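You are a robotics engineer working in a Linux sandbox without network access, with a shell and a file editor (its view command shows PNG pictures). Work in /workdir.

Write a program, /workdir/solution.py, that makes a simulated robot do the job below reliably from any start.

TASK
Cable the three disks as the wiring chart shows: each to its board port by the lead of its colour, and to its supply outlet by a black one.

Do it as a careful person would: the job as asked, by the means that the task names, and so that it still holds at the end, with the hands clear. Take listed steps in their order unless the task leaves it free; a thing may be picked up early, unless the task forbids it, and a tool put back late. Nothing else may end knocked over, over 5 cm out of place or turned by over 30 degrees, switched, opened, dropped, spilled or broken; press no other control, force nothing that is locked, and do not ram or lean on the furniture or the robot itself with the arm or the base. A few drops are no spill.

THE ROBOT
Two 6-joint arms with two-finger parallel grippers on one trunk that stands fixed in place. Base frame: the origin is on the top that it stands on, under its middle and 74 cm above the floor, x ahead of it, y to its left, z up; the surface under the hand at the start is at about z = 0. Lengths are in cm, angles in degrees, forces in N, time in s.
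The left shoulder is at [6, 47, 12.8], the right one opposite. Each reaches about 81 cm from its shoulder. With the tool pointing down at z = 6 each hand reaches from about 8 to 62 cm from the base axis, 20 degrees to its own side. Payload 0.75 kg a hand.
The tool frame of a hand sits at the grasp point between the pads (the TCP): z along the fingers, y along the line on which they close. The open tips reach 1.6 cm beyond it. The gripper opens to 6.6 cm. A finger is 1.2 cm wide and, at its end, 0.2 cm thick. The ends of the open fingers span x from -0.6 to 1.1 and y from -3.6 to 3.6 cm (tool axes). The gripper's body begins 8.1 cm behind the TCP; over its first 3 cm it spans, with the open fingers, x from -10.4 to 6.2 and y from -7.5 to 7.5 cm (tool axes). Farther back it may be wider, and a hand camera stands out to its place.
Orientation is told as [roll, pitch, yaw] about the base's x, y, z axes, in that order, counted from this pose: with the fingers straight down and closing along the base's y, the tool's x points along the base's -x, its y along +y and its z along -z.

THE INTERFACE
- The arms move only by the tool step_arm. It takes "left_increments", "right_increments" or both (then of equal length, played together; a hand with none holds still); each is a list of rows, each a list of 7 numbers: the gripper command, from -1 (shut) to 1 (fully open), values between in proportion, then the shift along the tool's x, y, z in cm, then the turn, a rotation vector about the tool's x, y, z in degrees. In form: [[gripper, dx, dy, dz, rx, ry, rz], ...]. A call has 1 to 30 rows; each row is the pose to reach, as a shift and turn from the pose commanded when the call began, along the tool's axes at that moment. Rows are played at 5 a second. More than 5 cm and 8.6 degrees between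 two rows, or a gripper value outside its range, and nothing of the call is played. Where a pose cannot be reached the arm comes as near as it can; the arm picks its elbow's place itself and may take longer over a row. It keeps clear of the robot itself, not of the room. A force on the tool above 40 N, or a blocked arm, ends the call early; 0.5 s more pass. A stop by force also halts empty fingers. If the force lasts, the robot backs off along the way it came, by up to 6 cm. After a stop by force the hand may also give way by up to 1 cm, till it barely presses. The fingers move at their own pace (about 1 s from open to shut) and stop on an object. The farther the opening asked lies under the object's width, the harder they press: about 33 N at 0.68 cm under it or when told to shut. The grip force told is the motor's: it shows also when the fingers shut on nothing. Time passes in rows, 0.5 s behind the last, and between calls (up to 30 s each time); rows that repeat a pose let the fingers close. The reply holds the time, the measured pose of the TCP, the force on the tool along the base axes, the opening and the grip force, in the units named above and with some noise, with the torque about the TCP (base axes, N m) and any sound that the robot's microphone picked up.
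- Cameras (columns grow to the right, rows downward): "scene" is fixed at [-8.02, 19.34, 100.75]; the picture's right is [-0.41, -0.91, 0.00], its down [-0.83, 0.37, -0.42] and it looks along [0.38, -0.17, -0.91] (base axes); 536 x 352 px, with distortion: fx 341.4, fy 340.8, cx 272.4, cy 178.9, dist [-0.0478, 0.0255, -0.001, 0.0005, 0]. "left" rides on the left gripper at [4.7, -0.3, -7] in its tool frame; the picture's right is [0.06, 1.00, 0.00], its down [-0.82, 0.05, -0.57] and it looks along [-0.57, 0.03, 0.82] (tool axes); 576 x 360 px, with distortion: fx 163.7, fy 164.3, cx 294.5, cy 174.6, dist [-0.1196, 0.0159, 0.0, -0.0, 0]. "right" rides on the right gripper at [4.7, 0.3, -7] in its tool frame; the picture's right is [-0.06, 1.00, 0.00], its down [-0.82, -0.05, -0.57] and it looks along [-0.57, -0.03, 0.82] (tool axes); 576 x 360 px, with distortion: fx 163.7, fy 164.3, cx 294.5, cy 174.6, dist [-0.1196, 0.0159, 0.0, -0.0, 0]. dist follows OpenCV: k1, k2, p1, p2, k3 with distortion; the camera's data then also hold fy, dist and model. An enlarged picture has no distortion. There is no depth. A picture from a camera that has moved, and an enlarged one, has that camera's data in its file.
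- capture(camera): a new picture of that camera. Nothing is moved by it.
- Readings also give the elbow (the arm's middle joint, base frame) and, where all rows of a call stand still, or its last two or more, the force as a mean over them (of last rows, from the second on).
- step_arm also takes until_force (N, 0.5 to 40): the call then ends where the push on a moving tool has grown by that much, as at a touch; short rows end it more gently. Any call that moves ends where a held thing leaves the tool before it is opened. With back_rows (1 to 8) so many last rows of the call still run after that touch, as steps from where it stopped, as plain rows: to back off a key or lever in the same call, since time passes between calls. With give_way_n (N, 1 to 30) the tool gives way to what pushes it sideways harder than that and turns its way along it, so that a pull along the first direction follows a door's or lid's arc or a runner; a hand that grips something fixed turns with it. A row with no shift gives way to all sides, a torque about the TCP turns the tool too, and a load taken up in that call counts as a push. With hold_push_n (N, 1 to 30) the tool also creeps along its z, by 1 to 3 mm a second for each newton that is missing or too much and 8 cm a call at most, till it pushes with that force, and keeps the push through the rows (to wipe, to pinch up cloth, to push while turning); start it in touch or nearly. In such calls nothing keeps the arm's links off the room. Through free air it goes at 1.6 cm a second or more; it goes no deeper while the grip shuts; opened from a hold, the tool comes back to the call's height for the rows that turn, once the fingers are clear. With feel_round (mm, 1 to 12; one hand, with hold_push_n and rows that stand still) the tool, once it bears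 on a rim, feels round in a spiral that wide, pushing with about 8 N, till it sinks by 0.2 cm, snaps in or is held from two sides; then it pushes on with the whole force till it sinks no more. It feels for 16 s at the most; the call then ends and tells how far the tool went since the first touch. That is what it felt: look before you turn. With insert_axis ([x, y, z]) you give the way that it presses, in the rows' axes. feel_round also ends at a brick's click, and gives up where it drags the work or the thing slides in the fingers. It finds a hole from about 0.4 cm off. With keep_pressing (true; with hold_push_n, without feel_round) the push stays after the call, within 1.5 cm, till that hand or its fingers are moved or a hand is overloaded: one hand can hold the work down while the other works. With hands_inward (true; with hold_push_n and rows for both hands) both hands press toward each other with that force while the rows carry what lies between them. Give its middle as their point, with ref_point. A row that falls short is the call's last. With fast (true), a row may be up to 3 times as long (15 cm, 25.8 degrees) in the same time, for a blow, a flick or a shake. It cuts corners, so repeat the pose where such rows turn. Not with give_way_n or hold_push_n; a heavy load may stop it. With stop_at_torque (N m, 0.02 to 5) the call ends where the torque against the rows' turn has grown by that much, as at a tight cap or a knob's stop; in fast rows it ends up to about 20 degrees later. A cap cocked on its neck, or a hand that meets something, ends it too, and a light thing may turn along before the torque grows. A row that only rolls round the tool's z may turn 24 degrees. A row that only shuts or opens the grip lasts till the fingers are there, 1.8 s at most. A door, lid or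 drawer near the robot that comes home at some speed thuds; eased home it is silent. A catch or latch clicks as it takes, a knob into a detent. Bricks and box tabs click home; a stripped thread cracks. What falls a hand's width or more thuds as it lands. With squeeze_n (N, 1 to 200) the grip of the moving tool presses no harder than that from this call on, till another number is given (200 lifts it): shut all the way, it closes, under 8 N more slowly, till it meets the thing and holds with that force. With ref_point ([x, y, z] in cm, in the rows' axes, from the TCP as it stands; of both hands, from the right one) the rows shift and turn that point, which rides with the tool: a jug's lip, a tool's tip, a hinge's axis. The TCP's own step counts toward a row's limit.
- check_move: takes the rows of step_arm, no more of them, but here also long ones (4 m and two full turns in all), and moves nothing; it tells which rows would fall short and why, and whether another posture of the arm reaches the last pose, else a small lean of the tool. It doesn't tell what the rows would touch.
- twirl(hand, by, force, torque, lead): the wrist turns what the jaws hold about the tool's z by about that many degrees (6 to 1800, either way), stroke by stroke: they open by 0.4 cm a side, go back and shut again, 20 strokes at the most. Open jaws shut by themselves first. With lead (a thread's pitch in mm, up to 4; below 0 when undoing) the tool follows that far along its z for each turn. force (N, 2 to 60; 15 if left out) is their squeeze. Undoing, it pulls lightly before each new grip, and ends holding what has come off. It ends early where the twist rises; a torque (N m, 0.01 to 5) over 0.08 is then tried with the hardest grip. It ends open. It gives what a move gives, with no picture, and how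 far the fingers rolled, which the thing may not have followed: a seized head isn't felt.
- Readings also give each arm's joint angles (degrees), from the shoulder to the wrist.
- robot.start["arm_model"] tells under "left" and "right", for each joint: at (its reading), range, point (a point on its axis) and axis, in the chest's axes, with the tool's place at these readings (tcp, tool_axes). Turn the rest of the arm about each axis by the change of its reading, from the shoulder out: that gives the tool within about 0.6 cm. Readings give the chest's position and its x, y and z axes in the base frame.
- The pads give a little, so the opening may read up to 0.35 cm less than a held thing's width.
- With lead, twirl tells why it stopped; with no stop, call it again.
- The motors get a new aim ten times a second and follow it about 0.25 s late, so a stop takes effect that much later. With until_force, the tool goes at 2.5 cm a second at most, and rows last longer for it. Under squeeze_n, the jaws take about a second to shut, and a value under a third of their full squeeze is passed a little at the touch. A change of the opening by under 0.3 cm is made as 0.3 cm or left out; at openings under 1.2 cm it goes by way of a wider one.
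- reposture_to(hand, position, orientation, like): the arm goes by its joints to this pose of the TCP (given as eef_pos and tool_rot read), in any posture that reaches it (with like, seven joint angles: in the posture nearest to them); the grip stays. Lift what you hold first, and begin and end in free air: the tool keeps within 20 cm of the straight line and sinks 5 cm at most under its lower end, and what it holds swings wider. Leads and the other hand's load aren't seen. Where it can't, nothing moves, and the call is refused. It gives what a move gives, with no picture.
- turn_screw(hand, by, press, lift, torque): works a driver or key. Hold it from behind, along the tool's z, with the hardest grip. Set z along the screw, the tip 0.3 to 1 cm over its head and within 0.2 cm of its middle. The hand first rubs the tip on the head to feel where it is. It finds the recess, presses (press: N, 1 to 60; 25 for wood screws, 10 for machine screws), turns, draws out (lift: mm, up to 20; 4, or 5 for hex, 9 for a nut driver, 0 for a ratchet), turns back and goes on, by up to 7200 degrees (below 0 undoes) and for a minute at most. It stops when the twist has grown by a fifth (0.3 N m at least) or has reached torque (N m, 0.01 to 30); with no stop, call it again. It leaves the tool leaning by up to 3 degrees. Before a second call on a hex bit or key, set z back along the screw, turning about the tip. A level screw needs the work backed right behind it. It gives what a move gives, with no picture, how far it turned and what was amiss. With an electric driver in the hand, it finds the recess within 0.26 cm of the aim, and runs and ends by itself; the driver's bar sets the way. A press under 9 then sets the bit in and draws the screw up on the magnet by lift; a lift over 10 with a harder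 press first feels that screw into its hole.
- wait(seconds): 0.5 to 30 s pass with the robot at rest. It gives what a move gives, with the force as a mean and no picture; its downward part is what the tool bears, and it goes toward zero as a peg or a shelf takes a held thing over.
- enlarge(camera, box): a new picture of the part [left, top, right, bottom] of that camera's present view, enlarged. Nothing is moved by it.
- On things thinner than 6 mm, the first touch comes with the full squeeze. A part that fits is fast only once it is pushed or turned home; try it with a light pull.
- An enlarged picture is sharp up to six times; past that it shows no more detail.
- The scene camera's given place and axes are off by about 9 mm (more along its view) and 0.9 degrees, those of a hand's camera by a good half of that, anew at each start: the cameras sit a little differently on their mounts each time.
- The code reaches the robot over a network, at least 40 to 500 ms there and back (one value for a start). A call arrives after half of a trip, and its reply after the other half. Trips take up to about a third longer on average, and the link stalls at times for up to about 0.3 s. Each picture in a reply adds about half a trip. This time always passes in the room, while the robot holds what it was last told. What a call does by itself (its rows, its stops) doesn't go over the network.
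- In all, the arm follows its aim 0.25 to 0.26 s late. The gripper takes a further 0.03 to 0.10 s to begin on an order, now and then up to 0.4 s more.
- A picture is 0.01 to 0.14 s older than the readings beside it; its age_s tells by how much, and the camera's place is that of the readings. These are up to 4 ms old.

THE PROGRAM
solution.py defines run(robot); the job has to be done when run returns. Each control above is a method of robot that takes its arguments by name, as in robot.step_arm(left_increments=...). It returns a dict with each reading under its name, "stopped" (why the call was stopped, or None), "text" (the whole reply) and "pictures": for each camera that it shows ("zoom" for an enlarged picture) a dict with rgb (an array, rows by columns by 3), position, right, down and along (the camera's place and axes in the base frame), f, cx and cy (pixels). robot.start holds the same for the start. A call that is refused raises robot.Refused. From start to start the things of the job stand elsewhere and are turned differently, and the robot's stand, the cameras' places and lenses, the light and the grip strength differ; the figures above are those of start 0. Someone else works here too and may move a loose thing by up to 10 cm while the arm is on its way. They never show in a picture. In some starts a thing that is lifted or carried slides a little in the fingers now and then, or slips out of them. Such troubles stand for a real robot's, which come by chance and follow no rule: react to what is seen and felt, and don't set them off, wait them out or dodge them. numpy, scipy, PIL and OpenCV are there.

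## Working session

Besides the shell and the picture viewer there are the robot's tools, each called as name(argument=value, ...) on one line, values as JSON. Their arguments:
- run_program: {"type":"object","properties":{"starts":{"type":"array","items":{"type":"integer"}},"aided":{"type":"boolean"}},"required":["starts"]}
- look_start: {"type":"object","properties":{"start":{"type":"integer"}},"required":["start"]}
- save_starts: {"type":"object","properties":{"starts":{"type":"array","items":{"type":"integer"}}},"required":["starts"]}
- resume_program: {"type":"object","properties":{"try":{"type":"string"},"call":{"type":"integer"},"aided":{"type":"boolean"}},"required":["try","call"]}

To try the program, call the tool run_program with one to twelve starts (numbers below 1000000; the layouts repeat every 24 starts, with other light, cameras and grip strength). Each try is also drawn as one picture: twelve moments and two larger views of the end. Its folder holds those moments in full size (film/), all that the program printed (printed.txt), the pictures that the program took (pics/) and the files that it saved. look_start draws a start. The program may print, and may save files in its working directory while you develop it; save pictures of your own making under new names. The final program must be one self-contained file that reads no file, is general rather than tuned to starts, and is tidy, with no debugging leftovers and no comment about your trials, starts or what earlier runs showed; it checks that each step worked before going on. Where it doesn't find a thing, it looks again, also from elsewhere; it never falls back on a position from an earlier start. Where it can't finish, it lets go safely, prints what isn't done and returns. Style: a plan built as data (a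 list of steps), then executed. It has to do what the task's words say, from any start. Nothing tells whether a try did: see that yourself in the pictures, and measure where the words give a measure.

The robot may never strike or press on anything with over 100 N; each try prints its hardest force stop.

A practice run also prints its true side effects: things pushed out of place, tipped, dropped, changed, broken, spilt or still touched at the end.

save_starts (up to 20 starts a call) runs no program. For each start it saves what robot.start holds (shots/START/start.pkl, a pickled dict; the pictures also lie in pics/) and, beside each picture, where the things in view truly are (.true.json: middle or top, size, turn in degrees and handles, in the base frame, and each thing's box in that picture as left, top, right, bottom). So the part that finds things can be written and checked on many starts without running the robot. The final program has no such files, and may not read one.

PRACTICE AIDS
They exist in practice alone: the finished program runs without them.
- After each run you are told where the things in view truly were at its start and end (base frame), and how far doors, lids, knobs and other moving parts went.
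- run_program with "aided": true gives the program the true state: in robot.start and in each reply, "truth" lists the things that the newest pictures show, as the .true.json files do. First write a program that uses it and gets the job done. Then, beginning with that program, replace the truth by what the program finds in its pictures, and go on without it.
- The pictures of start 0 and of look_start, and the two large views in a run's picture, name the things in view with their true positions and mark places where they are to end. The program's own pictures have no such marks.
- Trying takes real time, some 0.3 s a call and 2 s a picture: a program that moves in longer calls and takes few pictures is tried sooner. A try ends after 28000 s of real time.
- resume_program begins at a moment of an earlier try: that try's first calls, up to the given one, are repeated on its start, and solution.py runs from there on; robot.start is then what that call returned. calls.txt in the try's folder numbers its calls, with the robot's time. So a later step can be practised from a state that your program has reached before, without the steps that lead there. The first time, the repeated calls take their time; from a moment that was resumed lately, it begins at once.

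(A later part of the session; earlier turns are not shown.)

```bash
cd /workdir && ls && wc -l src/*.py && cat build.sh && cat src/10_geometry.py src/50_arm.py
```

```text
__pycache__
armfit.py
ba0.py
ba1.pkl
ba1.py
ba2.pkl
ba2.py
build.sh
cal_all.pkl
dev.py
e1.py
e2.py
ed.py
ff.py
geo.py
layouts.pkl
lib0.py
mont.py
pics
runs
shots
sim.py
solution.py
src
src_024
start0
t1.py
t10.py
t11.py
t2.py
t3.py
t4.py
t5.py
t6.py
t7.py
t8.py
t9.py
traym.py
v
vw.py
x1.py
x2.py
x3.py
x4.py
x5.py
x6.py
x7.py
xlib.py
  160 src/10_geometry.py
  188 src/20_picture.py
   90 src/30_tray.py
  191 src/40_plug.py
   64 src/45_chart.py
  188 src/50_arm.py
  138 src/55_room.py
  150 src/60_body.py
  120 src/65_survey.py
  109 src/70_lead.py
  300 src/75_taking.py
  177 src/80_plugging.py
   65 src/90_plan.py
   73 src/95_job.py
 2013 total
#!/bin/sh
# build.sh [experiment.py]: concatenates the sources (and an experiment that overrides run) to solution.py
cd /workdir; cat src/[0-9][0-9]_*.py "$@" > solution.py; python3 -m py_compile solution.py
"""Cable three disks to their board ports and supply outlets, as the wiring chart shows.

Lengths are in cm, angles in radians unless a name or a comment says otherwise.
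Poses are 4 x 4 matrices.
"""
import collections
import copy
import itertools
import math

import cv2
import numpy as np
from scipy import ndimage
from scipy.optimize import least_squares
from scipy.spatial.transform import Rotation

DEG = math.pi / 180
UP = np.array([0.0, 0.0, 1.0])


class Trouble(Exception):
    """A step did not work."""


# ---------------------------------------------------------------- geometry

def unit(v):
    v = np.asarray(v, float)
    return v / np.linalg.norm(v)


def pose(position=(0, 0, 0), rotation=None):
    T = np.eye(4)
    T[:3, 3] = position
    if rotation is not None:
        T[:3, :3] = rotation
    return T


def inverse(T):
    return pose(-T[:3, :3].T @ T[:3, 3], T[:3, :3].T)


def apply(T, points):
    return np.asarray(points, float) @ T[:3, :3].T + T[:3, 3]


def shifted(T, shift):
    return pose(T[:3, 3] + shift, T[:3, :3])


def rot_in_plane(a, i, j):
    R = np.zeros(np.shape(a) + (3, 3))
    R[..., i, i] = R[..., j, j] = np.cos(a)
    R[..., j, i], R[..., i, j], R[..., 3 - i - j, 3 - i - j] = np.sin(a), -np.sin(a), 1.0
    return R


def rot_y(a):
    return rot_in_plane(a, 2, 0)


def rot_z(a):
    return rot_in_plane(a, 0, 1)


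def pointing(azimuth, pitch):
    """Axes whose z points down, swung up by pitch toward the azimuth, with y level."""
    return rot_z(azimuth) @ rot_y(math.pi - pitch)


def rot(vector):
    return cv2.Rodrigues(np.asarray(vector, float))[0]


def rotvec(R):
    return Rotation.from_matrix(R).as_rotvec()


def axes(z, y):
    """The rotation with this z axis whose y axis is nearest to y."""
    z = unit(z)
    y = unit(np.asarray(y, float) - z * np.dot(y, z))
    return np.column_stack([np.cross(y, z), y, z])


def heading(a):
    return np.array([math.cos(a), math.sin(a), 0.0])


def yaw_of(T):
    return math.atan2(T[1, 0], T[0, 0])


def wrap(a, period=2 * math.pi):
    return (a + period / 2) % period - period / 2


def difference(A, B):
    """Shift and turn from A to B, along A's axes."""
    D = inverse(A) @ B
    return np.r_[D[:3, 3], rotvec(D[:3, :3])]


def motion(d):
    return pose(d[:3], rot(d[3:]))


def between(A, B, t):
    return A @ motion(difference(A, B) * t)


def gap(A, B):
    """Distance and angle between two poses."""
    d = difference(A, B)
    return np.linalg.norm(d[:3]), np.linalg.norm(d[3:])


# ---------------------------------------------------------------- kinematics

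UPPER_ARM, FOREARM, HAND, CRANK = math.hypot(30, 6), 30.0, 20.0, math.atan2(6, 30)
JOINT_LOW = np.array([-175, -104, 2, -175, -105, -175]) * DEG
JOINT_HIGH = np.array([175, 70, 178, 175, 126, 175]) * DEG


class Chain:
    """The six joints of one arm. sign is 1 for the right arm and -1 for its mirror image."""

    def __init__(self, shoulder, sign):
        self.shoulder, self.sign = np.asarray(shoulder, float), sign

    def links(self, q):
        """Elbow, wrist, TCP and tool axes for one set of joint angles or for rows of them."""
        q = np.transpose(q)
        swing = rot_z(self.sign * q[0])
        elbow = self.shoulder + (swing @ rot_y(q[1] + CRANK))[..., 2] * UPPER_ARM
        forearm = swing @ rot_y(q[1] + q[2])
        wrist = elbow + forearm[..., 2] * FOREARM
        R = forearm @ rot_z(self.sign * q[3]) @ rot_y(q[4]) @ rot_z(self.sign * q[5])
        return elbow, wrist, wrist + R[..., 2] * HAND, R

    def tool(self, q):
        return pose(*self.links(q)[2:])

    def solve(self, T):
        """The two sets of joint angles that give the tool this pose, or none."""
        d = T[:3, 3] - T[:3, 2] * HAND - self.shoulder
        c = (d @ d - UPPER_ARM ** 2 - FOREARM ** 2) / (2 * UPPER_ARM * FOREARM)
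        if abs(c) > 1:
            return []
        bend, swing = math.acos(c), math.atan2(d[1], d[0])
        lean = math.atan2(math.hypot(d[0], d[1]), d[2]) - math.atan2(
            FOREARM * math.sin(bend), UPPER_ARM + FOREARM * c)
        M = (rot_z(swing) @ rot_y(lean + bend)).T @ T[:3, :3]
        return [np.array([self.sign * swing, lean - CRANK, bend + CRANK,
                          self.sign * math.atan2(k * M[1, 2], k * M[0, 2]),
                          k * math.acos(min(1.0, max(-1.0, M[2, 2]))),
                          self.sign * math.atan2(k * M[2, 1], -k * M[2, 0])]) for k in (1, -1)]


# ---------------------------------------------------------------- the arms

OPEN, TIP = 6.6, 1.6
FINGERS = pose((0.3, 0, 0.1))  # the hand's frame, on the fingers' middle line, in the tool frame
SIGHT = rot_y(-8 * DEG)[:, 2]  # the camera's line of sight past the fingers, in the tool's axes
# By how much the command must lead a joint that falls or rises, for friction and weight.
LEAD_FALLING = np.array([-0.12, -1.5, -0.6, -0.4, -0.35, -0.1]) * DEG
LEAD_RISING = np.array([0.12, -0.2, -0.2, 0.1, 0.3, 0.1]) * DEG
STIFFNESS = np.array([150, 250, 350, 70, 100, 20]) * 100  # of the joints, in N cm per radian
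JOINT_MARGIN = np.array([4, 4, 22, 4, 4, 4]) * DEG
STRAIGHT_WRIST = 10 * DEG  # with the wrist bent less than this, the tool's pose doesn't fix the joints


def camera_pose(data):
    return pose(data["position"], Rotation.from_matrix(
        np.column_stack([data["right"], data["down"], data["along"]])).as_matrix())


def finger_corners(opening, side):
    """The corners of a fingertip's outline as its camera sees it, from outside to inside."""
    y = opening / 2
    return [(1.02, side * (y + 1.57), TIP - 3), (0.52, side * y, TIP),
            (-0.52, side * y, TIP), (-2.0, side * (y + 0.41), TIP - 4)]


def finger_shape(opening):
    shape = Shape()
    for side in (1, -1):
        corners = finger_corners(opening, side)
        for edge, outside in zip(outline(corners), ((3, 0, 5), (0, 0, 5), (-2, 0, 0))):
            shape.add([edge], outside)
    return shape


class Arm:
    """One arm: what it was told, what it reads, and where its fingers and its camera truly are.

    The true joint angles are the readings plus offsets; bend leads from the tool frame that they
    give to the hand's frame at the fingers; mount is the camera's pose in the hand's frame."""

    def __init__(self, side, start):
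        self.side, self.lens = side, start["pictures"][side]
        shoulder = np.add(start["chest position"], start["arm_model"][side]["point"][1])
        self.chain = Chain(shoulder, 1 if side == "right" else -1)
        self.offsets, self.bend = np.zeros(6), FINGERS
        self.read(start)
        self.given_mount = inverse(self.reading) @ camera_pose(self.lens)
        self.mount = inverse(FINGERS) @ self.given_mount
        self.opening, self.load, self.miss = OPEN, np.zeros(3), np.eye(4)
        self.take_command(self.reading, self.joints)

    def read(self, reply):
        def value(name):
            return np.array(reply[f"{self.side}_{name}"], float)

        turn = Rotation.from_euler("xyz", value("tool_rot"), degrees=True).as_matrix()
        self.reading = pose(value("eef_pos"), turn @ pointing(0, 0))
        self.joints = np.delete(value("joint angles"), 2) * DEG
        self.width, self.force = float(value("gripper_width")), value("contact_force")

    def take_command(self, tool, near):
        """Note that the arm is told to be at this pose of the tool, with its joints near these."""
        self.command, self.lead, self.strain = tool, np.zeros(6), np.zeros(6)
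        self.told = next((q for q in self.chain.solve(tool) if np.abs(q - near).max() < 5 * DEG), near)

    def truly(self, reading, joints):
        """The hand's pose for a reading of the tool's pose and of the joints."""
        return reading @ inverse(self.chain.tool(joints)) @ self.hand_at(joints + self.offsets)

    def hand_at(self, angles):
        return self.chain.tool(angles) @ self.bend

    @property
    def hand(self):
        return self.truly(self.reading, self.joints)

    @property
    def aim(self):
        """The true joint angles that the present command stands for."""
        return self.told + self.offsets

    def postures(self, hand, near=None, slack=1.0):
        """The joint angles within range that put the hand at this pose, nearest first."""
        near = self.aim if near is None else near
        low, high = JOINT_LOW + JOINT_MARGIN * slack, JOINT_HIGH - 4 * DEG * slack
        found = [q for q in self.chain.solve(hand @ inverse(self.bend))
                 if (q - self.offsets > low).all() and (q - self.offsets < high).all()
                 and abs(q[4] - self.offsets[4]) > STRAIGHT_WRIST + 5 * DEG * slack]
        return sorted(found, key=lambda q: np.abs(q - near).sum())

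    def track(self, hands, start=None, slack=1.0):
        """Joint angles along straight lines through these poses, or None if the arm can't follow."""
        path = [self.aim if start is None else start]
        for goal in hands:
            origin = self.hand_at(path[-1])
            distance, angle = gap(origin, goal)
            count = math.ceil(max(distance / 1.5, angle / (5 * DEG), 1))
            for k in range(1, count + 1):
                found = self.postures(between(origin, goal, k / count), path[-1], slack)
                if not found or np.abs(found[0] - path[-1]).max() > 35 * DEG:
                    return None
                path.append(found[0])

    def strain_for(self, point, force):
        """By how much the joints' commands must lead them for the hand to press at a point of its frame."""
        moves = [apply(self.hand_at(self.aim + step), point) - apply(self.hand_at(self.aim), point) for step in 1e-4 * np.eye(6)]
        return np.array(moves) @ force / 1e-4 / STIFFNESS

    def rows(self, path, strains):
        """Rows of step_arm for a path of true joint angles, and the state after the last of them."""
        told, lead, rows = self.told, self.lead, []
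        for angles, strain in zip(path, strains):
            lead = np.clip(lead + 3 * (angles - self.offsets - told), LEAD_FALLING, LEAD_RISING)
            told = angles - self.offsets
            command = self.chain.tool(told + lead + strain)
            step = difference(self.command, command)
            rows.append([self.opening / OPEN * 2 - 1, *step[:3].tolist(), *(step[3:] / DEG).tolist()])
        return rows, (told, lead, strain, command)

    def watching(self, target, azimuth, pitch, distance):
        """The hand's pose in which its camera looks past the fingers at a target."""
        R = pointing(azimuth, pitch)
        return pose(target - R @ (self.mount[:3, 3] + distance * SIGHT), R)

    def frame(self, points):
        """The box round these points in the camera's own picture."""
        lens = self.lens
        local = apply(inverse(self.hand @ self.mount), points)
        xy = local[:, :2] / np.maximum(local[:, 2:], 1.0)
        r2 = np.minimum((xy ** 2).sum(1, keepdims=True), 6)
        pixels = xy * (1 + lens["dist"][0] * r2 + lens["dist"][1] * r2 ** 2) * lens["f"] + (lens["cx"], lens["cy"])
        size = np.array(lens["rgb"].shape[1::-1], float)
        low, high = np.clip(pixels.min(0), 0, size), np.clip(pixels.max(0), 0, size)
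        half = size * max(((high - low) / size).max(), 1 / 6) / 2
        middle = np.clip((low + high) / 2, half, size - half)
        return np.r_[middle - half, middle + half].tolist()

    def cover_fingers(self, picture):
        for side in (1, -1):
            corners = picture.pixels(apply(inverse(self.mount), finger_corners(self.width, side)))
            inner = corners[3] + unit(corners[3] - corners[2]) * 1500
            polygon = np.vstack([corners[0] + (side * 1500, 0), corners, inner, inner + (side * 1500, 0)])
            polygon = polygon.round().astype(np.int32)
            cv2.fillPoly(picture.covered, [polygon], 1)
            cv2.polylines(picture.covered, [polygon], True, 1, 5)

    def find_mount(self, pictures):
        """Tie the camera to the open fingers, from like pictures of them against unlike grounds."""
        first = pictures[0]
        rgb = np.max([picture.rgb for picture in pictures], axis=0)
        picture = Picture({"rgb": rgb, "f": first.f, "cx": first.centre[0], "cy": first.centre[1]}, self.given_mount)
        shape, best = finger_shape(self.width), (-1.0, None)
        for depth in np.arange(-2.0, 2.01, 0.2):
            place = pose((0, 0, depth)) @ inverse(self.given_mount) @ FINGERS
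            slide, score = best_slide(shape, picture, place, 96)
            if score > best[0]:
                best = (score, shifted(place, (*(slide * apply(place, (0, 0, TIP))[2] / picture.f), 0)))
        spread = np.array([1, 1, 1, 0.02 * DEG, 0.02 * DEG, 0.02 * DEG])
        place, _ = fit_shape(shape, [(picture, np.eye(4))], best[1], spread, (12, 8, 6))
        spread[3:] = 0.4 * DEG
        place, share = fit_shape(shape, [(picture, np.eye(4))], place, spread, (4, 3, 2))
        if share < 0.6:
            raise Trouble(f"the {self.side} camera doesn't show its fingers clearly")
        self.mount = inverse(place)


def calibrate(arms, sightings, tray):
    """Fit the arms' offsets and the tray's pose to sightings of the tray; returns that pose.

    A sighting holds the arm, its reading, its joint readings and the tray's pose in its camera."""
    spread = np.r_[[0.6, 0.3, 0.5, 1, 1, 1], [0.15] * 3, [0.3] * 3] * np.r_[[2 * DEG] * 6, [1] * 3, [DEG] * 3]
    middle = pose((0, 0, 4))

    def adopt(x):
        for arm, part in zip(arms, x[4:].reshape(2, 12) * spread):
            arm.offsets, arm.bend = part[:6], FINGERS @ motion(part[6:])
        return pose((tray[0, 3] + x[0], tray[1, 3] + x[1], x[2]), rot_z(x[3] * DEG + yaw_of(tray)))

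    def residuals(x):
        place = adopt(x) @ middle
        errors = np.array([difference(place, arm.truly(reading, joints) @ arm.mount @ seen @ middle)
                           for arm, reading, joints, seen in sightings]) / np.r_[[0.15] * 3, [0.35 * DEG] * 3]
        return np.r_[(errors / (1 + errors ** 2 / 9) ** 0.25).ravel(), x[2] / 0.2, x[4:]]

    return adopt(least_squares(residuals, np.zeros(28), max_nfev=8).x)
```

```bash
cd /workdir && cat src/55_room.py src/60_body.py
```

```text
# ---------------------------------------------------------------- free space

# Boxes that the arms keep out of: in the tray's frame, and in the base frame while that is unknown.
ON_TRAY = [PLATE[:5] + (BOARD[5],), HEAT_SINK, SUPPLY, (8.1, 9.7, -14.3, 14.3, 0, 12.0)]
BEHIND_TRAY = [(14.5, 60, -35, 28, 0, 14), (19, 60, -35, 28, 0, 24), (24, 60, -35, 28, 0, 36)]
UNKNOWN = [(12, 80, -45, 25, 0, 13), (45, 80, -45, 25, 0, 24), (50, 80, -45, 25, 0, 36)]
POLE = (np.zeros(3), np.array([-25.0, 0, 60]), 4.5)
TABLE_EDGE = -5.0


def hand_spheres(opening):
    """Spheres (x, y, z, radius) in the tool's axes that together stand for the hand."""
    y = opening / 2
    half = [(x, y + out, z, r) for width, out, z, r in (
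        (0.4, 0.1, 1.4, 0.2), (0.9, 0.4, -0.2, 0.4), (1.4, 0.8, -2.2, 0.7), (2.0, 1.3, -4.8, 1.0))
        for x in (-width, width)]
    half += [(x, y, z, 0.8) for y in (1.4, 4.2, 6.9) for x, z in ((-1.6, -7.9), (1.6, -7.9), (-2.4, -9.3), (2.4, -9.3))]
    half += [(-10.9, 1.1, -11.0, 1.1), (-7.8, 1.1, -12.2, 1.4), (-10.4, 1.1, -13.4, 1.3), (0, 1, -13, 4), (0, 1, -18, 4)]
    return np.array(half + [(x, -y, z, r) for x, y, z, r in half] + [(5.1, 0, -8.1, 1.1)])


def spheres(arm, angles, opening=None):
    """The centres of the spheres that stand for an arm, for rows of joint angles, and their radii.

    The hand is taken as it is, or as empty if an opening is given."""
    elbow, wrist, tcp, R = arm.chain.links(angles)
    hand = hand_spheres(opening) if opening else np.vstack([hand_spheres(max(arm.width, arm.opening)), (*arm.load, 0.3)])
    t = np.linspace(0.2, 1, 5)[:, None]
    centres = [tcp[:, None] + apply(arm.bend, hand[:, :3]) @ R.transpose(0, 2, 1),
               elbow[:, None] + t * (wrist - elbow)[:, None],
               arm.chain.shoulder + t * (elbow - arm.chain.shoulder)[:, None]]
    return np.concatenate(centres, 1), np.r_[hand[:, 3], [4.2] * 10]


def box_distances(boxes, points):
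    boxes = np.asarray(boxes, float)
    beyond = np.maximum(boxes[:, 0::2] - points[..., None, :], points[..., None, :] - boxes[:, 1::2])
    return (np.linalg.norm(np.maximum(beyond, 0), axis=-1) + np.minimum(beyond.max(-1), 0)).min(-1)


class Room:
    """Tells how far the arms are from the furniture and from each other, and finds ways for them."""

    def __init__(self, arms):
        self.arms, self.tray, self.chart, self.wiring, self.lead = arms, None, None, [], None
        self.feet = [(x - 9, x + 9, y - 9, y + 9, 0, 2) for x, y, _ in (arm.chain.shoulder for arm in arms)]
        self.random, self.doubt = np.random.default_rng(0), 0

    def best_first(self, options):
        """What follows the merit in each option, by falling merit. Doubt after troubles mixes them a little."""
        return [option[1] for option in sorted(options, key=lambda option: self.random.normal(-option[0], 0.3 * self.doubt))]

    def distances(self, points, wiring=False):
        """From points to the nearest thing that stands on the table."""
        foot, top, radius = POLE
        along = np.clip((points - foot) @ unit(top - foot), 0, None)
        pole = np.linalg.norm(points - foot - along[..., None] * unit(top - foot), axis=-1) - radius
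        things = [(np.eye(4), self.feet + UNKNOWN * (self.tray is None))]
        if self.tray is not None:
            things.append((self.tray, ON_TRAY + self.wiring * wiring + BEHIND_TRAY * (self.chart is None)))
        if self.chart is not None:
            things += [(self.chart, [STAND]), (self.chart @ CARD, [SHEET])]
        return np.min([pole] + [box_distances(boxes, apply(inverse(place), points)) for place, boxes in things], axis=0)

    def backdrop(self, eye, point):
        """By how much the line of sight misses dark things beyond a point."""
        ray = unit(point - eye)
        line = point + np.linspace(0.1, 1, 10)[:, None] * ray * point[2] / max(-ray[2], point[2] / 60)
        feet = np.array([arm.chain.shoulder for arm in self.arms]) * (1, 1, 0.5)
        return min(self.distances(line).min(), np.linalg.norm(line[:, None] - feet, axis=2).min() - 12,
                   line[-1, 0] - TABLE_EDGE + line[-1, 2])

    def clearance(self, paths, wiring=False, opening=None):
        """The least gap to the table and the things on it at each row of paths, a dict of rows of
        joint angles for the arms that move."""
        bodies = [spheres(arm, np.atleast_2d(rows), opening) for arm, rows in paths.items()]
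        return np.min([(np.minimum(self.distances(centres, wiring), centres[..., 2]) - radii).min(1)
                       for centres, radii in bodies], axis=0)

    def apart(self, paths):
        """The least gap between the arms at each row of paths."""
        (a, ra), (b, rb) = (spheres(arm, np.atleast_2d(paths.get(arm, arm.aim))) for arm in self.arms)
        square = (a * a).sum(2)[:, :, None] + (b * b).sum(2)[:, None] - 2 * a @ b.transpose(0, 2, 1)
        return (np.sqrt(np.maximum(square, 0)) - ra[:, None] - rb).min((1, 2))

    def margins(self, paths):
        """By how much the arms are clear of things, each other and the wiring, and the lead in hand is at ease."""
        clear = self.clearance(paths) - 2.5
        return np.array([clear, self.apart(paths) - 2.5, self.clearance(paths, True) if self.wiring else clear,
                         self.lead.slack(paths) if self.lead else clear])

    def way(self, goals):
        """Corners of a free way to goals, a dict of joint angles; None if there is none.

        Random trees grow from both ends till they meet. Near its ends a way needs no more room than there is."""
        arms, weights = list(goals), np.tile([45, 45, 35, 14, 20, 10], len(goals))
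        start, end, low, high = (np.concatenate(rows) * weights for rows in zip(*(
            (arm.aim, goals[arm], JOINT_LOW + JOINT_MARGIN + arm.offsets, JOINT_HIGH - 4 * DEG + arm.offsets)
            for arm in arms)))

        def split(rows):
            return dict(zip(arms, np.split(np.array(rows) / weights, len(arms), axis=1)))

        def free_part(a, b):
            """The rows on the line from a to b up to the first that isn't free, and whether that is all of them."""
            rows = np.linspace(a, b, int(np.linalg.norm(b - a) / 1.5) + 2)
            away = np.linalg.norm(rows[:, None] - [start, end], axis=2)
            free = (self.margins(split(rows)) > np.minimum((ends[:, None] + 0.08 * away).min(2), 0) - 0.3).all(0)
            return (rows, True) if free.all() else (rows[:free.argmin()], False)

        def grow(tree, target, reach):
            """Extend the branch that ends nearest to target. Returns it, and whether it has got there."""
            branch = tree[np.linalg.norm([branch[-1] for branch in tree] - target, axis=1).argmin()]
            rows, whole = free_part(branch[-1], branch[-1] + (target - branch[-1]) * min(
                1, reach / (np.linalg.norm(target - branch[-1]) + 1e-9)))
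            if whole or len(rows) > 2:
                branch = branch + [rows[-1 if whole else -2]]
                tree.append(branch)
            return branch, whole

        def shortened(corners):
            for _ in range(60 * (len(corners) > 2)):
                at = np.sort(self.random.uniform(-0.3, len(corners) - 0.7, 2).clip(0, len(corners) - 1))
                a, b = np.transpose([np.interp(at, range(len(corners)), column) for column in np.transpose(corners)])
                if math.ceil(at[1]) - math.floor(at[0]) > 1 and free_part(a, b)[1]:
                    corners = corners[:math.ceil(at[0])] + [a, b] + corners[math.floor(at[1]) + 1:]
            return split(corners)

        ends, trees = self.margins(split([start, end])), ([[start]], [[end]])
        if free_part(start, end)[1]:
            return split([start, end])
        for turn in range(1200):
            target = start + (end - start) * self.random.uniform() + self.random.normal(0, min(5 + turn / 12, 30), len(start))
            branch, _ = grow(trees[turn % 2], np.clip(target, low, high), 20)
            other, met = grow(trees[1 - turn % 2], branch[-1], math.inf)
            if met:
                return shortened((branch + other[-2::-1])[::-1 if turn % 2 else 1])
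        return None
# ---------------------------------------------------------------- moving and looking

def cube(centre, half):
    return np.asarray(centre, float) + np.array(list(itertools.product((-1, 1), repeat=3))) * half


def timed(paths, speed):
    """Rows along paths, a dict of corners in joint angles, that start and end gently."""
    count = len(next(iter(paths.values())))
    at = np.linspace(0, count - 1, max(60, 3 * count))

    def rows_at(marks):
        return {arm: np.column_stack([np.interp(marks, np.arange(count), column) for column in np.transpose(corners)])
                for arm, corners in paths.items()}

    cost = np.full(len(at) - 1, 1e-6)
    for arm, rows in rows_at(at).items():
        _, _, tcp, R = arm.chain.links(rows)
        turn = np.linalg.norm(np.diff(R, axis=0), axis=(1, 2)) / math.sqrt(2)
        cost = np.max([cost, np.linalg.norm(np.diff(tcp, axis=0), axis=1) / speed, turn / (6.5 * DEG),
                       np.abs(np.diff(rows, axis=0)).max(1) / (9 * DEG)], axis=0)
    total = np.r_[0, np.cumsum(cost)]
    t = np.linspace(0, 1, math.ceil(total[-1] * 1.4) + 1)[1:]
    return rows_at(np.interp((t - 0.4 * np.sin(2 * math.pi * t) / (2 * math.pi)) * total[-1], total, at))


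class Body:
    """Both arms, with the moves and looks that the job is made of."""

    def __init__(self, robot):
        self.robot = robot
        self.left, self.right = self.arms = [Arm(side, robot.start) for side in ("left", "right")]
        self.room, self.sightings, self.plugs = Room(self.arms), [], []
        self.in_step = False  # whether the arms' commands are known exactly

    def other(self, arm):
        return self.right if arm is self.left else self.left

    def call(self, control, **arguments):
        """Use one of the robot's controls, and take in the readings of its reply."""
        try:
            reply = getattr(self.robot, control)(**arguments)
        except self.robot.Refused as refusal:
            raise Trouble(f"{control} was refused: {refusal}") from refusal
        if "left_eef_pos" in reply:
            for arm in self.arms:
                arm.read(reply)
        return reply

    def verify(self, reply):
        """Raise Trouble if the robot has stopped or an arm isn't where it was told to be."""
        astray = [arm for arm in self.arms if gap(arm.reading, arm.chain.tool(arm.told))[0] > 3.5
                  or np.abs(arm.joints - arm.told).max() * min(1, abs(arm.told[4]) / STRAIGHT_WRIST / 3) > 12 * DEG]
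        if reply["stopped"] or astray:
            note("ASTRAY", reply["text"][:300], [(arm.side, arm.joints / DEG, arm.told / DEG) for arm in self.arms])
            self.in_step = False
            for arm in self.arms:
                arm.take_command(arm.reading, arm.joints)
            raise Trouble(reply["stopped"] or f"the {astray[0].side} arm hasn't followed")

    def reposture(self, arm, angles):
        """Move an arm by its joints to these true joint angles."""
        told = angles - arm.offsets
        tool = arm.chain.tool(told)
        turn = Rotation.from_matrix(tool[:3, :3] @ pointing(0, 0)).as_euler("xyz", degrees=True)
        reply = self.call("reposture_to", hand=arm.side, position=tool[:3, 3].tolist(), orientation=turn.tolist(),
                          like=np.insert(told / DEG, 2, 0).tolist())
        arm.take_command(tool, told)
        self.verify(reply)

    def play(self, paths, hold=0, strains=None):
        """Play paths, a dict of rows of true joint angles, and hold the last row.

        strains tells for each row how the joints are to press. Where a wrist is nearly straight,
        the arms go by their joints."""
        paths = {arm: np.vstack([rows] + [rows[-1]] * hold) for arm, rows in paths.items()}
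        straight = np.any([np.abs(np.r_[arm.aim[4], rows[:, 4]] - arm.offsets[4]) < STRAIGHT_WRIST
                           for arm, rows in paths.items()], axis=0)
        count = len(straight) - 1
        strains = np.zeros((count, 6)) if strains is None else np.vstack([strains] + [strains[-1]] * hold)
        for by_joints, run in itertools.groupby(range(count), lambda row: straight[row:row + 2].any()):
            run = list(run)
            for part in np.array_split(run, math.ceil(len(run) / (6 // len(paths) if by_joints else 30))):
                if by_joints:
                    for arm, rows in paths.items():
                        self.reposture(arm, rows[part[-1]])
                    continue
                parts = {arm: arm.rows(rows[part], strains[part]) for arm, rows in paths.items()}
                reply = self.call("step_arm", **{f"{arm.side}_increments": rows for arm, (rows, _) in parts.items()})
                for arm, (_, state) in parts.items():
                    arm.told, arm.lead, arm.strain, arm.command = state
                self.verify(reply)

    def travel(self, *choices):
        """Take arms round whatever is in the way to the first of these goals that they can get to.

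        A goal is a dict of joint angles."""
        for goals in choices:
            corners = self.room.way(goals)
            if corners is not None:
                self.play(timed(corners, 2.5 if any(arm.opening == 0 for arm in goals) else 3.2), hold=1)
                if not self.in_step:
                    for arm in self.arms:
                        self.reposture(arm, arm.aim)
                    self.in_step = True
                return goals
        raise Trouble("there is no free way for the arm")

    def glide(self, arm, *hands, speed=2.5):
        """Move the hand on straight lines through these poses."""
        path = arm.track(hands, slack=0.3)
        if path is None:
            raise Trouble(f"the {arm.side} arm can't reach")
        self.play(timed({arm: path}, speed), hold=1)

    def nudge(self, arm, goal, speed=1.2):
        """Move the hand by what it lacks to this pose."""
        self.glide(arm, goal @ inverse(arm.hand) @ arm.hand_at(arm.aim), speed=speed)

    def grip(self, arm, opening):
        arm.opening = float(np.clip(opening, 0, OPEN))
        row = [arm.opening / OPEN * 2 - 1] + [0.0] * 6
        self.verify(self.call("step_arm", **{f"{arm.side}_increments": [row] * 3}))

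    def wait(self, seconds):
        self.call("wait", seconds=seconds)

    def look(self, arm, points=None, box=None):
        """An enlarged picture of these points, with the fingers and the other arm marked as covering."""
        data = self.call("enlarge", camera=arm.side, box=box or arm.frame(points))["pictures"]["zoom"]
        arm.reading = camera_pose(data) @ inverse(arm.given_mount)
        picture = Picture(data, arm.hand @ arm.mount)
        arm.cover_fingers(picture)
        other = self.other(arm)
        centres, radii = spheres(other, (other.joints + other.offsets)[None])
        for local, radius in zip(apply(inverse(picture.camera), centres[0]), radii):
            if local[2] > max(radius + 1, 0.3 * np.linalg.norm(local)):
                size = (radius + 0.4) * picture.f * np.linalg.norm(local) / local[2] ** 2
                cv2.circle(picture.covered, picture.pixels(local).round().astype(int).tolist(), round(size), 1, -1)
        return picture

    def free_posture(self, arm, hands, margin):
        """The joint angles for the first of these poses that is in reach and in free space."""
        for hand in hands:
            for angles in arm.postures(hand):
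                if self.room.margins({arm: angles[None]}).min() > margin:
                    return angles
        return None
```

```bash
cd /workdir && cat src/65_survey.py src/70_lead.py src/90_plan.py src/95_job.py
```

```text
# ---------------------------------------------------------------- getting to know the place

FINGER_BOX = [186, 66, 402, 201]
REST = np.array([12, -22, 105, 0, 88, 12]) * DEG


def rest(body, *arms):
    body.travel({arm: REST + arm.offsets for arm in arms})


def outward(arm):
    """The azimuth from the middle of the table to the arm's own side."""
    return -arm.chain.sign * 90 * DEG


def watch(body, arm, target, azimuth, pitch, distance):
    """Bring the camera to about this view of a target. Tells whether there is such a view."""
    hands = (arm.watching(target, azimuth + turn * DEG, pitch + tilt * DEG, distance * stretch)
             for stretch in (1, 1.2, 0.85, 1.45) for tilt in (0, -12, 12, -25, 25)
             for turn in (0, -20, 20, -45, 45, -75, 75))
    angles = body.free_posture(arm, hands, 1.0)
    if angles is not None:
        body.travel({arm: angles})
    return angles is not None


def sight_tray(body, arm, picture):
    """Find the tray in a picture and use that to correct the arm's model. Tells whether it did."""
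    room, share = body.room, 0.0
    if any(sighting[0] is arm for sighting in body.sightings):
        slide, _ = best_slide(TRAY, picture, inverse(picture.camera) @ room.tray, 32)
        turn = pose(rotation=rot(np.array([-slide[1], slide[0], 0]) / picture.f))
        tray, share = fit_shape(TRAY, [(picture, picture.camera)], picture.camera @ turn @ inverse(picture.camera) @ room.tray,
                                np.array([1, 1, 1, 2 * DEG, 2 * DEG, 2 * DEG]), (9, 7, 5, 4, 3, 2, 2))
    if share < 0.55:
        tray, share = find_tray(picture, picture.on_level(picture.size / 2, 4)[:2])
    if share < 0.55:
        return False
    body.sightings.append((arm, arm.reading, arm.joints, inverse(picture.camera) @ tray))
    room.tray = calibrate(body.arms, body.sightings, tray if room.tray is None else room.tray)
    return True


def tray_points(tray):
    return apply(tray, cube((0, 0, 6), (12, 17, 6)))


def locate_tray(body):
    """Look for the tray from above, in one place after another."""
    for arm, x, y in ((body.right, 28, -8), (body.left, 28, 4), (body.right, 28, -24), (body.left, 28, 18),
                      (body.right, 16, -14), (body.left, 16, 8), (body.right, 40, -14)):
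        if watch(body, arm, (x, y, 0), 0, 0, 40):
            if sight_tray(body, arm, body.look(arm, cube((x, y, 0), (13, 34, 0)))):
                return
            rest(body, arm)
    raise Trouble("the tray is nowhere to be seen")


def learn_arm(body, arm):
    """Look at the tray and at the fingers in several postures, and correct the arm's model by that."""
    side, fingers, seen = -arm.chain.sign, [], 0
    rest(body, body.other(arm))
    for target, azimuth, pitch, distance in (
            ((-3, 0, 3), -20 * side, 12, 32), ((-2, 2 * side, 4), -55 * side, 28, 28), ((0, 1 * side, 4), 90 * side, -32, 32),
            ((1, 4 * side, 5), -8 * side, 42, 25), ((-2, 0, 4), 50 * side, -10, 30)):
        tray = body.room.tray
        if watch(body, arm, apply(tray, target), yaw_of(tray) + azimuth * DEG, pitch * DEG, distance):
            seen += sight_tray(body, arm, body.look(arm, tray_points(tray)))
            fingers.append(body.look(arm, box=FINGER_BOX))
    if seen < 2:
        raise Trouble(f"the {arm.side} camera doesn't find the tray")
    arm.find_mount(fingers)
    body.room.tray = calibrate(body.arms, body.sightings, body.room.tray)


def study_chart(body):
    """Find the chart behind the tray and return the wiring that it shows."""
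    room = body.room
    for arm, y, azimuth, pitch, distance in ((body.right, -5, 5, 48, 40), (body.left, 0, -10, 48, 40),
                                             (body.right, -12, 0, 60, 34), (body.left, 6, -20, 60, 34),
                                             (body.right, 4, 20, 36, 34), (body.left, -8, -30, 36, 34)):
        rest(body, body.other(arm))
        card = (room.tray @ pose((21, y, 0)) if room.chart is None else room.chart) @ CARD
        if watch(body, arm, apply(card, (0, -14, 0)), yaw_of(room.tray) + azimuth * DEG, pitch * DEG, distance):
            picture = body.look(arm, apply(card, cube((0, -14, 0), (30 if room.chart is None else 21, 13, 0))))
            chart = find_chart(picture, yaw_of(room.tray))
            if chart is not None:
                room.chart, wiring = chart, read_chart(picture, chart)
                if wiring:
                    return wiring
    raise Trouble("the wiring chart can't be read")


def scan(body, arm, centre, turn=0):
    """Look at a part of the table and note the plugs that lie there."""
    if not watch(body, arm, centre, outward(arm) + turn * DEG, -12 * DEG, 36):
        return
    picture = body.look(arm, cube(centre, (16, 13, 0)))

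    def free(point):
        sight = np.linspace(point, picture.camera[:3, 3], 30)
        return point[0] > TABLE_EDGE and body.room.distances(sight).min() > 0

    for plug in plugs_on_table(picture, ("red", "yellow", "blue", "black"), centre, (40, 34), free):
        same = [old for old in body.plugs if np.linalg.norm(middle_of(old.place) - middle_of(plug.place)) < 1.5]
        if plug.score > max([0.42] + [old.score for old in same]):
            body.plugs = [old for old in body.plugs if not any(old is other for other in same)] + [plug]


def scan_table(body, wanted=None, turn=0):
    """Look round the tray for plugs: everywhere, or till one of the wanted colour is found."""
    body.plugs = []
    for arm in body.arms if wanted != "black" else body.arms[::-1]:
        rest(body, body.other(arm))
        for x, y in ((-18, 14), (-2, 28), (22, 25)):
            scan(body, arm, apply(body.room.tray, (x, -arm.chain.sign * y, 0)) * (1, 1, 0), turn)
        if any(plug.colour == wanted for plug in body.plugs):
            return


# ---------------------------------------------------------------- leads

CABLE = 28.0  # from the back of one plug to the back of the other
STUB = 3.0  # how far a cable runs on straight from a plug or from the fingers
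SPAN = CABLE - 2 * STUB - 1  # the most that may lie between those straight parts


def seat(x, y, top):
    """The pose in the tray's frame of a plug that is home in the socket with its mouth here."""
    return pose((x, y, top - NOSE), pointing(0, 0))


class End:
    """One end of a lead.

    Its state is lying, hanging, seated, held (so that it can be put in), pinched (by its nose),
    lifted (held in any other way) or loose (free while the other end is seated). place is the
    plug's pose: in the hand of the arm that has it, if there is one."""

    def __init__(self, name, colour, kind, socket):
        self.name, self.colour, self.kind, self.socket = name, colour, kind, socket
        self.become("lying")

    def become(self, state, arm=None, place=None):
        self.state, self.arm, self.place = state, arm, place
        if arm is not None:
            arm.load = apply(place, (0, 0, -1))

    @property
    def plug(self):
        return self.place if self.arm is None else self.arm.hand @ self.place

    @property
    def looks(self):
        """The plug's shape as it shows."""
        return self.kind.sunk() if self.state == "seated" else self.kind

    @property
    def slant(self):
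        """The angle from the fingers' direction to the nose's, toward the camera's side."""
        return math.atan2(self.place[0, 2], self.place[2, 2])

    def anchor(self, paths):
        """The point from which the cable runs free, at each row of paths."""
        point = apply(self.place, (0, 0, -LENGTH - STUB))
        if self.arm is None:
            return point[None]
        _, _, tcp, R = self.arm.chain.links(np.atleast_2d(paths.get(self.arm, self.arm.aim)))
        return tcp + R @ apply(self.arm.bend, point)

    def unwound(self, paths, target):
        """How far the cable, led to target, is from winding round the fingers at each row of paths."""
        _, _, tcp, R = self.arm.chain.links(paths[self.arm])
        away = np.einsum("ri,rij->rj", target - tcp, R) * (np.sign(self.slant), 1, 1)
        winding = rot_y(np.linspace(abs(self.slant) + 12 * DEG, 162 * DEG, 6))[:, :, 2]
        return (np.arccos((away @ winding.T).max(1) / np.linalg.norm(away, axis=1)) / DEG - 32) / 5


class Lead:
    """A lead, with its end for the disk first."""

    def __init__(self, room, *ends):
        self.room, self.ends, self.colour = room, ends, ends[0].colour
        self.name = f"the {self.colour} lead from {ends[0].name} to {ends[1].name}"
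        self.failures = collections.Counter()

    def other(self, end):
        return self.ends[end is self.ends[0]]

    def arch(self):
        """Boxes in the tray's frame in which the cable stands when both ends are seated."""
        return [(x - 2, x + 2, y - 2, y + 2, 0, 21) for x, y in np.linspace(*(end.socket[:2, 3] for end in self.ends), 5)]

    def slack(self, paths):
        """How far the lead is, at each row of paths, from being taut, caught or wound round a hand."""
        margins = [np.full(len(next(iter(paths.values()))), 9.0)]
        fixed = [end for end in self.ends if end.arm or end.state == "seated"]
        if len(fixed) == 2:
            a, b = (end.anchor(paths) for end in fixed)
            for end, target in zip(fixed, (b, a)):
                if end.arm in paths:
                    margins += [SPAN - np.linalg.norm(b - a, axis=1), end.unwound(paths, target)]
        elif fixed and fixed[0].arm:
            a = fixed[0].anchor(paths)
            b = a - UP * (CABLE + LENGTH - STUB)
            if fixed[0].arm in paths:
                margins += [self.room.distances(np.maximum(b, (-99, -99, 5)), True) - 4, b[:, 2] - 3,
                            fixed[0].unwound(paths, b)]
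        else:
            return margins[0]
        line = a[:, None] + np.linspace(0, 1, 12)[:, None] * (b - a)[:, None]
        for arm in set(paths) - {end.arm for end in fixed}:
            centres, radii = spheres(arm, paths[arm])
            margins.append((np.linalg.norm(centres[:, None] - line[:, :, None], axis=3) - radii).min((1, 2)) - 2)
        return np.min(np.broadcast_arrays(*margins), axis=0)


def leads_for(room, wiring):
    """The leads, by disk and kind, for wiring, which tells each disk's colour, board port and supply outlet."""
    leads = {}
    for disk, (colour, port, outlet) in wiring.items():
        y = DISK_Y[disk - 1]
        leads[disk, "data"] = Lead(room, End(f"the data socket of disk {disk}", colour, DATA, seat(DISK_X, y + 1.8, 11.99)),
                                   End(f"board port {port}", colour, DATA, seat(0, PORT_Y[port - 1], 2.65)))
        leads[disk, "power"] = Lead(room, End(f"the power socket of disk {disk}", "black", WIDE, seat(DISK_X, y - 1.4, 11.99)),
                                    End(f"supply outlet {outlet}", "black", THICK, seat(-2.05, OUTLET_Y[outlet - 1], 7.96)))
    return leads


# ---------------------------------------------------------------- the plan

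Step = collections.namedtuple("Step", "action end arm details", defaults=((),))
TABLE_GRIPS = ((50, False), (58, False), (68, False), (90, False), (90, True), (112, True), (130, True))


def ways_to_pick(body, lead):
    """The steps that pick up one of the plugs seen, each with its cost."""
    for plug, arm, (slant, turned) in itertools.product(body.plugs, body.arms, TABLE_GRIPS):
        grip = gripping(slant * DEG, plug.kind.thickness / 2 - 0.07 - 0.52 * abs(math.cos(slant * DEG)), turned)
        ends = [end for end in lead.ends if (end.colour, end.kind) == (plug.colour, plug.kind)]
        path = straight_to(arm, plug.place @ grip, backed(plug.place @ grip, 7)) if ends else None
        if path is not None:
            centres, radii = spheres(arm, path, plug.kind.width + 1.4)
            margin = (body.room.distances(centres, True) - radii).min()
            if margin > 0.5 and (centres[..., 2] - radii).min() > -0.4:
                cost = slant / 40 - ease(path) - min(margin, 3) / 2 - 3 * min(plug.score, 0.6)
                for end in ends:
                    usable = not turned and slant < 70 and way_in(body.room, arm, end, inverse(grip)) is not None
                    yield cost + body.room.random.normal(0, 0.2 * body.room.doubt), Step(pick, end, arm, (plug, grip, "held" if usable else "lifted"))


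def plan_lead(body, lead):
    """The cheapest list of steps that gets both ends of a lead from where they are into their sockets."""
    paths = {(arm, end): way_in(body.room, arm, end, inverse(GRIPS["held"])) for arm in body.arms for end in lead.ends}

    def moves(states):
        """Each step that can come next, with its cost and the new states of the ends that it changes."""
        free = [arm for arm in body.arms if all(arm is not holder for _, holder in states.values())]
        if all(state == "lying" for state, _ in states.values()):
            for cost, step in ways_to_pick(body, lead):
                yield cost, step, {step.end: (step.details[2], step.arm), lead.other(step.end): ("hanging", None)}
        for end, (state, arm) in states.items():
            other = states[lead.other(end)][0]
            for taker in free:
                if state == "hanging":
                    yield 2, Step(take, end, taker), {end: ("held", taker)}
                if state == "pinched":
                    yield 2, Step(hand_over, end, taker, ("held",)), {end: ("held", taker)}
                if state == "held" or (state == "lifted" and end.arm is arm and 0 < end.slant < 85 * DEG):
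                    yield 3, Step(hand_over, end, taker, ("pinched",)), {end: ("pinched", taker)}
                if state == "seated" and other == "loose" and paths[taker, end] is not None:
                    yield (2 - 3 * ease(paths[taker, end]), Step(unplug, end, taker),
                           {end: ("held", taker), lead.other(end): ("hanging", None)})
            if arm and other in ("held", "lifted", "pinched"):
                yield 3, Step(let_go, end, arm), {end: ("hanging", None)}
            if arm and other == "seated":
                yield 12, Step(let_go, end, arm), {end: ("loose", None)}
            if state == "held" and other in ("held", "pinched", "seated") and paths[arm, end] is not None:
                cost = 1 - 3 * ease(paths[arm, end]) + 6 * (other != "seated" and end is lead.ends[1])
                yield cost, Step(plug_in, end, arm), {end: ("seated", None)}

    open_plans, visited = [(0.0, {end: (end.state, end.arm) for end in lead.ends}, [])], []
    while open_plans:
        open_plans.sort(key=lambda plan: -plan[0])
        total, states, steps = open_plans.pop()
        if all(state == "seated" for state, _ in states.values()):
            return steps
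        if states not in visited:
            visited.append(states)
            open_plans += [(total + cost + 0.7 * lead.failures[step[:3]], {**states, **changes}, steps + [step])
                           for cost, step, changes in moves(states)]
    raise Trouble("there is no way to fit it")


# ---------------------------------------------------------------- the job

TRIES = 8
# Disks and kinds of lead, in the order in which standing cables are least in the hands' way.
ORDER = ((2, "data"), (2, "power"), (3, "data"), (1, "power"), (1, "data"), (3, "power"))


def attempt(action, *arguments):
    """Tells whether an action went through without trouble."""
    try:
        action(*arguments)
    except Trouble as trouble:
        print(f"{action.__name__}: {trouble}")
        return False
    return True


def free_hand(body, arm):
    """Open a hand that has nothing to hold, and take it out of the way."""
    if arm.opening < OPEN:
        attempt(withdraw, body, arm, max(arm.opening, arm.width + 1.0))
    attempt(rest, body, arm)


def take_stock(body, lead):
    """Find out what the hands still hold after a trouble."""
    body.wait(1)
    for end in lead.ends:
        if end.arm and not any(attempt(check_hold, body, end) for _ in range(2)):
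            end.become("hanging")
        elif end.state == "held" and not well_held(end):
            end.state = "lifted"
    for end in lead.ends:
        other = lead.other(end)
        if not (end.arm or end.state == "seated"):
            end.become("hanging" if other.arm else "loose" if other.state == "seated" else "lying")
    for arm in body.arms:
        if all(end.arm is not arm for end in lead.ends):
            free_hand(body, arm)


def put_down(body, lead):
    """Lay down whatever the hands hold of a lead."""
    for end in lead.ends:
        arm = end.arm
        if arm and lead.other(end).state != "hanging":
            attempt(let_go, body, lead, end, arm)
        elif arm and attempt(body.travel, *({arm: angles} for angles in dangling(body, end))):
            attempt(body.glide, arm, raised(arm.hand_at(arm.aim), 6 - arm.hand[2, 3]))
        if end.arm:
            end.become("lying")
            free_hand(body, arm)


def fit_lead(body, lead):
    """Get both ends of a lead into their sockets, planning anew after each trouble."""
    room, step = body.room, None
    room.lead = lead
    for room.doubt in range(TRIES):
        try:
            if room.doubt and all(end.state == "lying" for end in lead.ends):
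                scan_table(body, lead.colour, (0, 35, -35)[(room.doubt - 1) % 3])
            for step in plan_lead(body, lead):
                note(step.action.__name__.upper(), step.arm.side, step.end.name, len(LOG)); TAG[0] = step.action.__name__
                step.action(body, lead, step.end, step.arm, *step.details)
            break
        except Trouble as trouble:
            print(f"{lead.name}: {trouble}")
            if step:
                lead.failures[step[:3]] += 1
            take_stock(body, lead)
    put_down(body, lead)
    room.lead, room.doubt = None, 0
```

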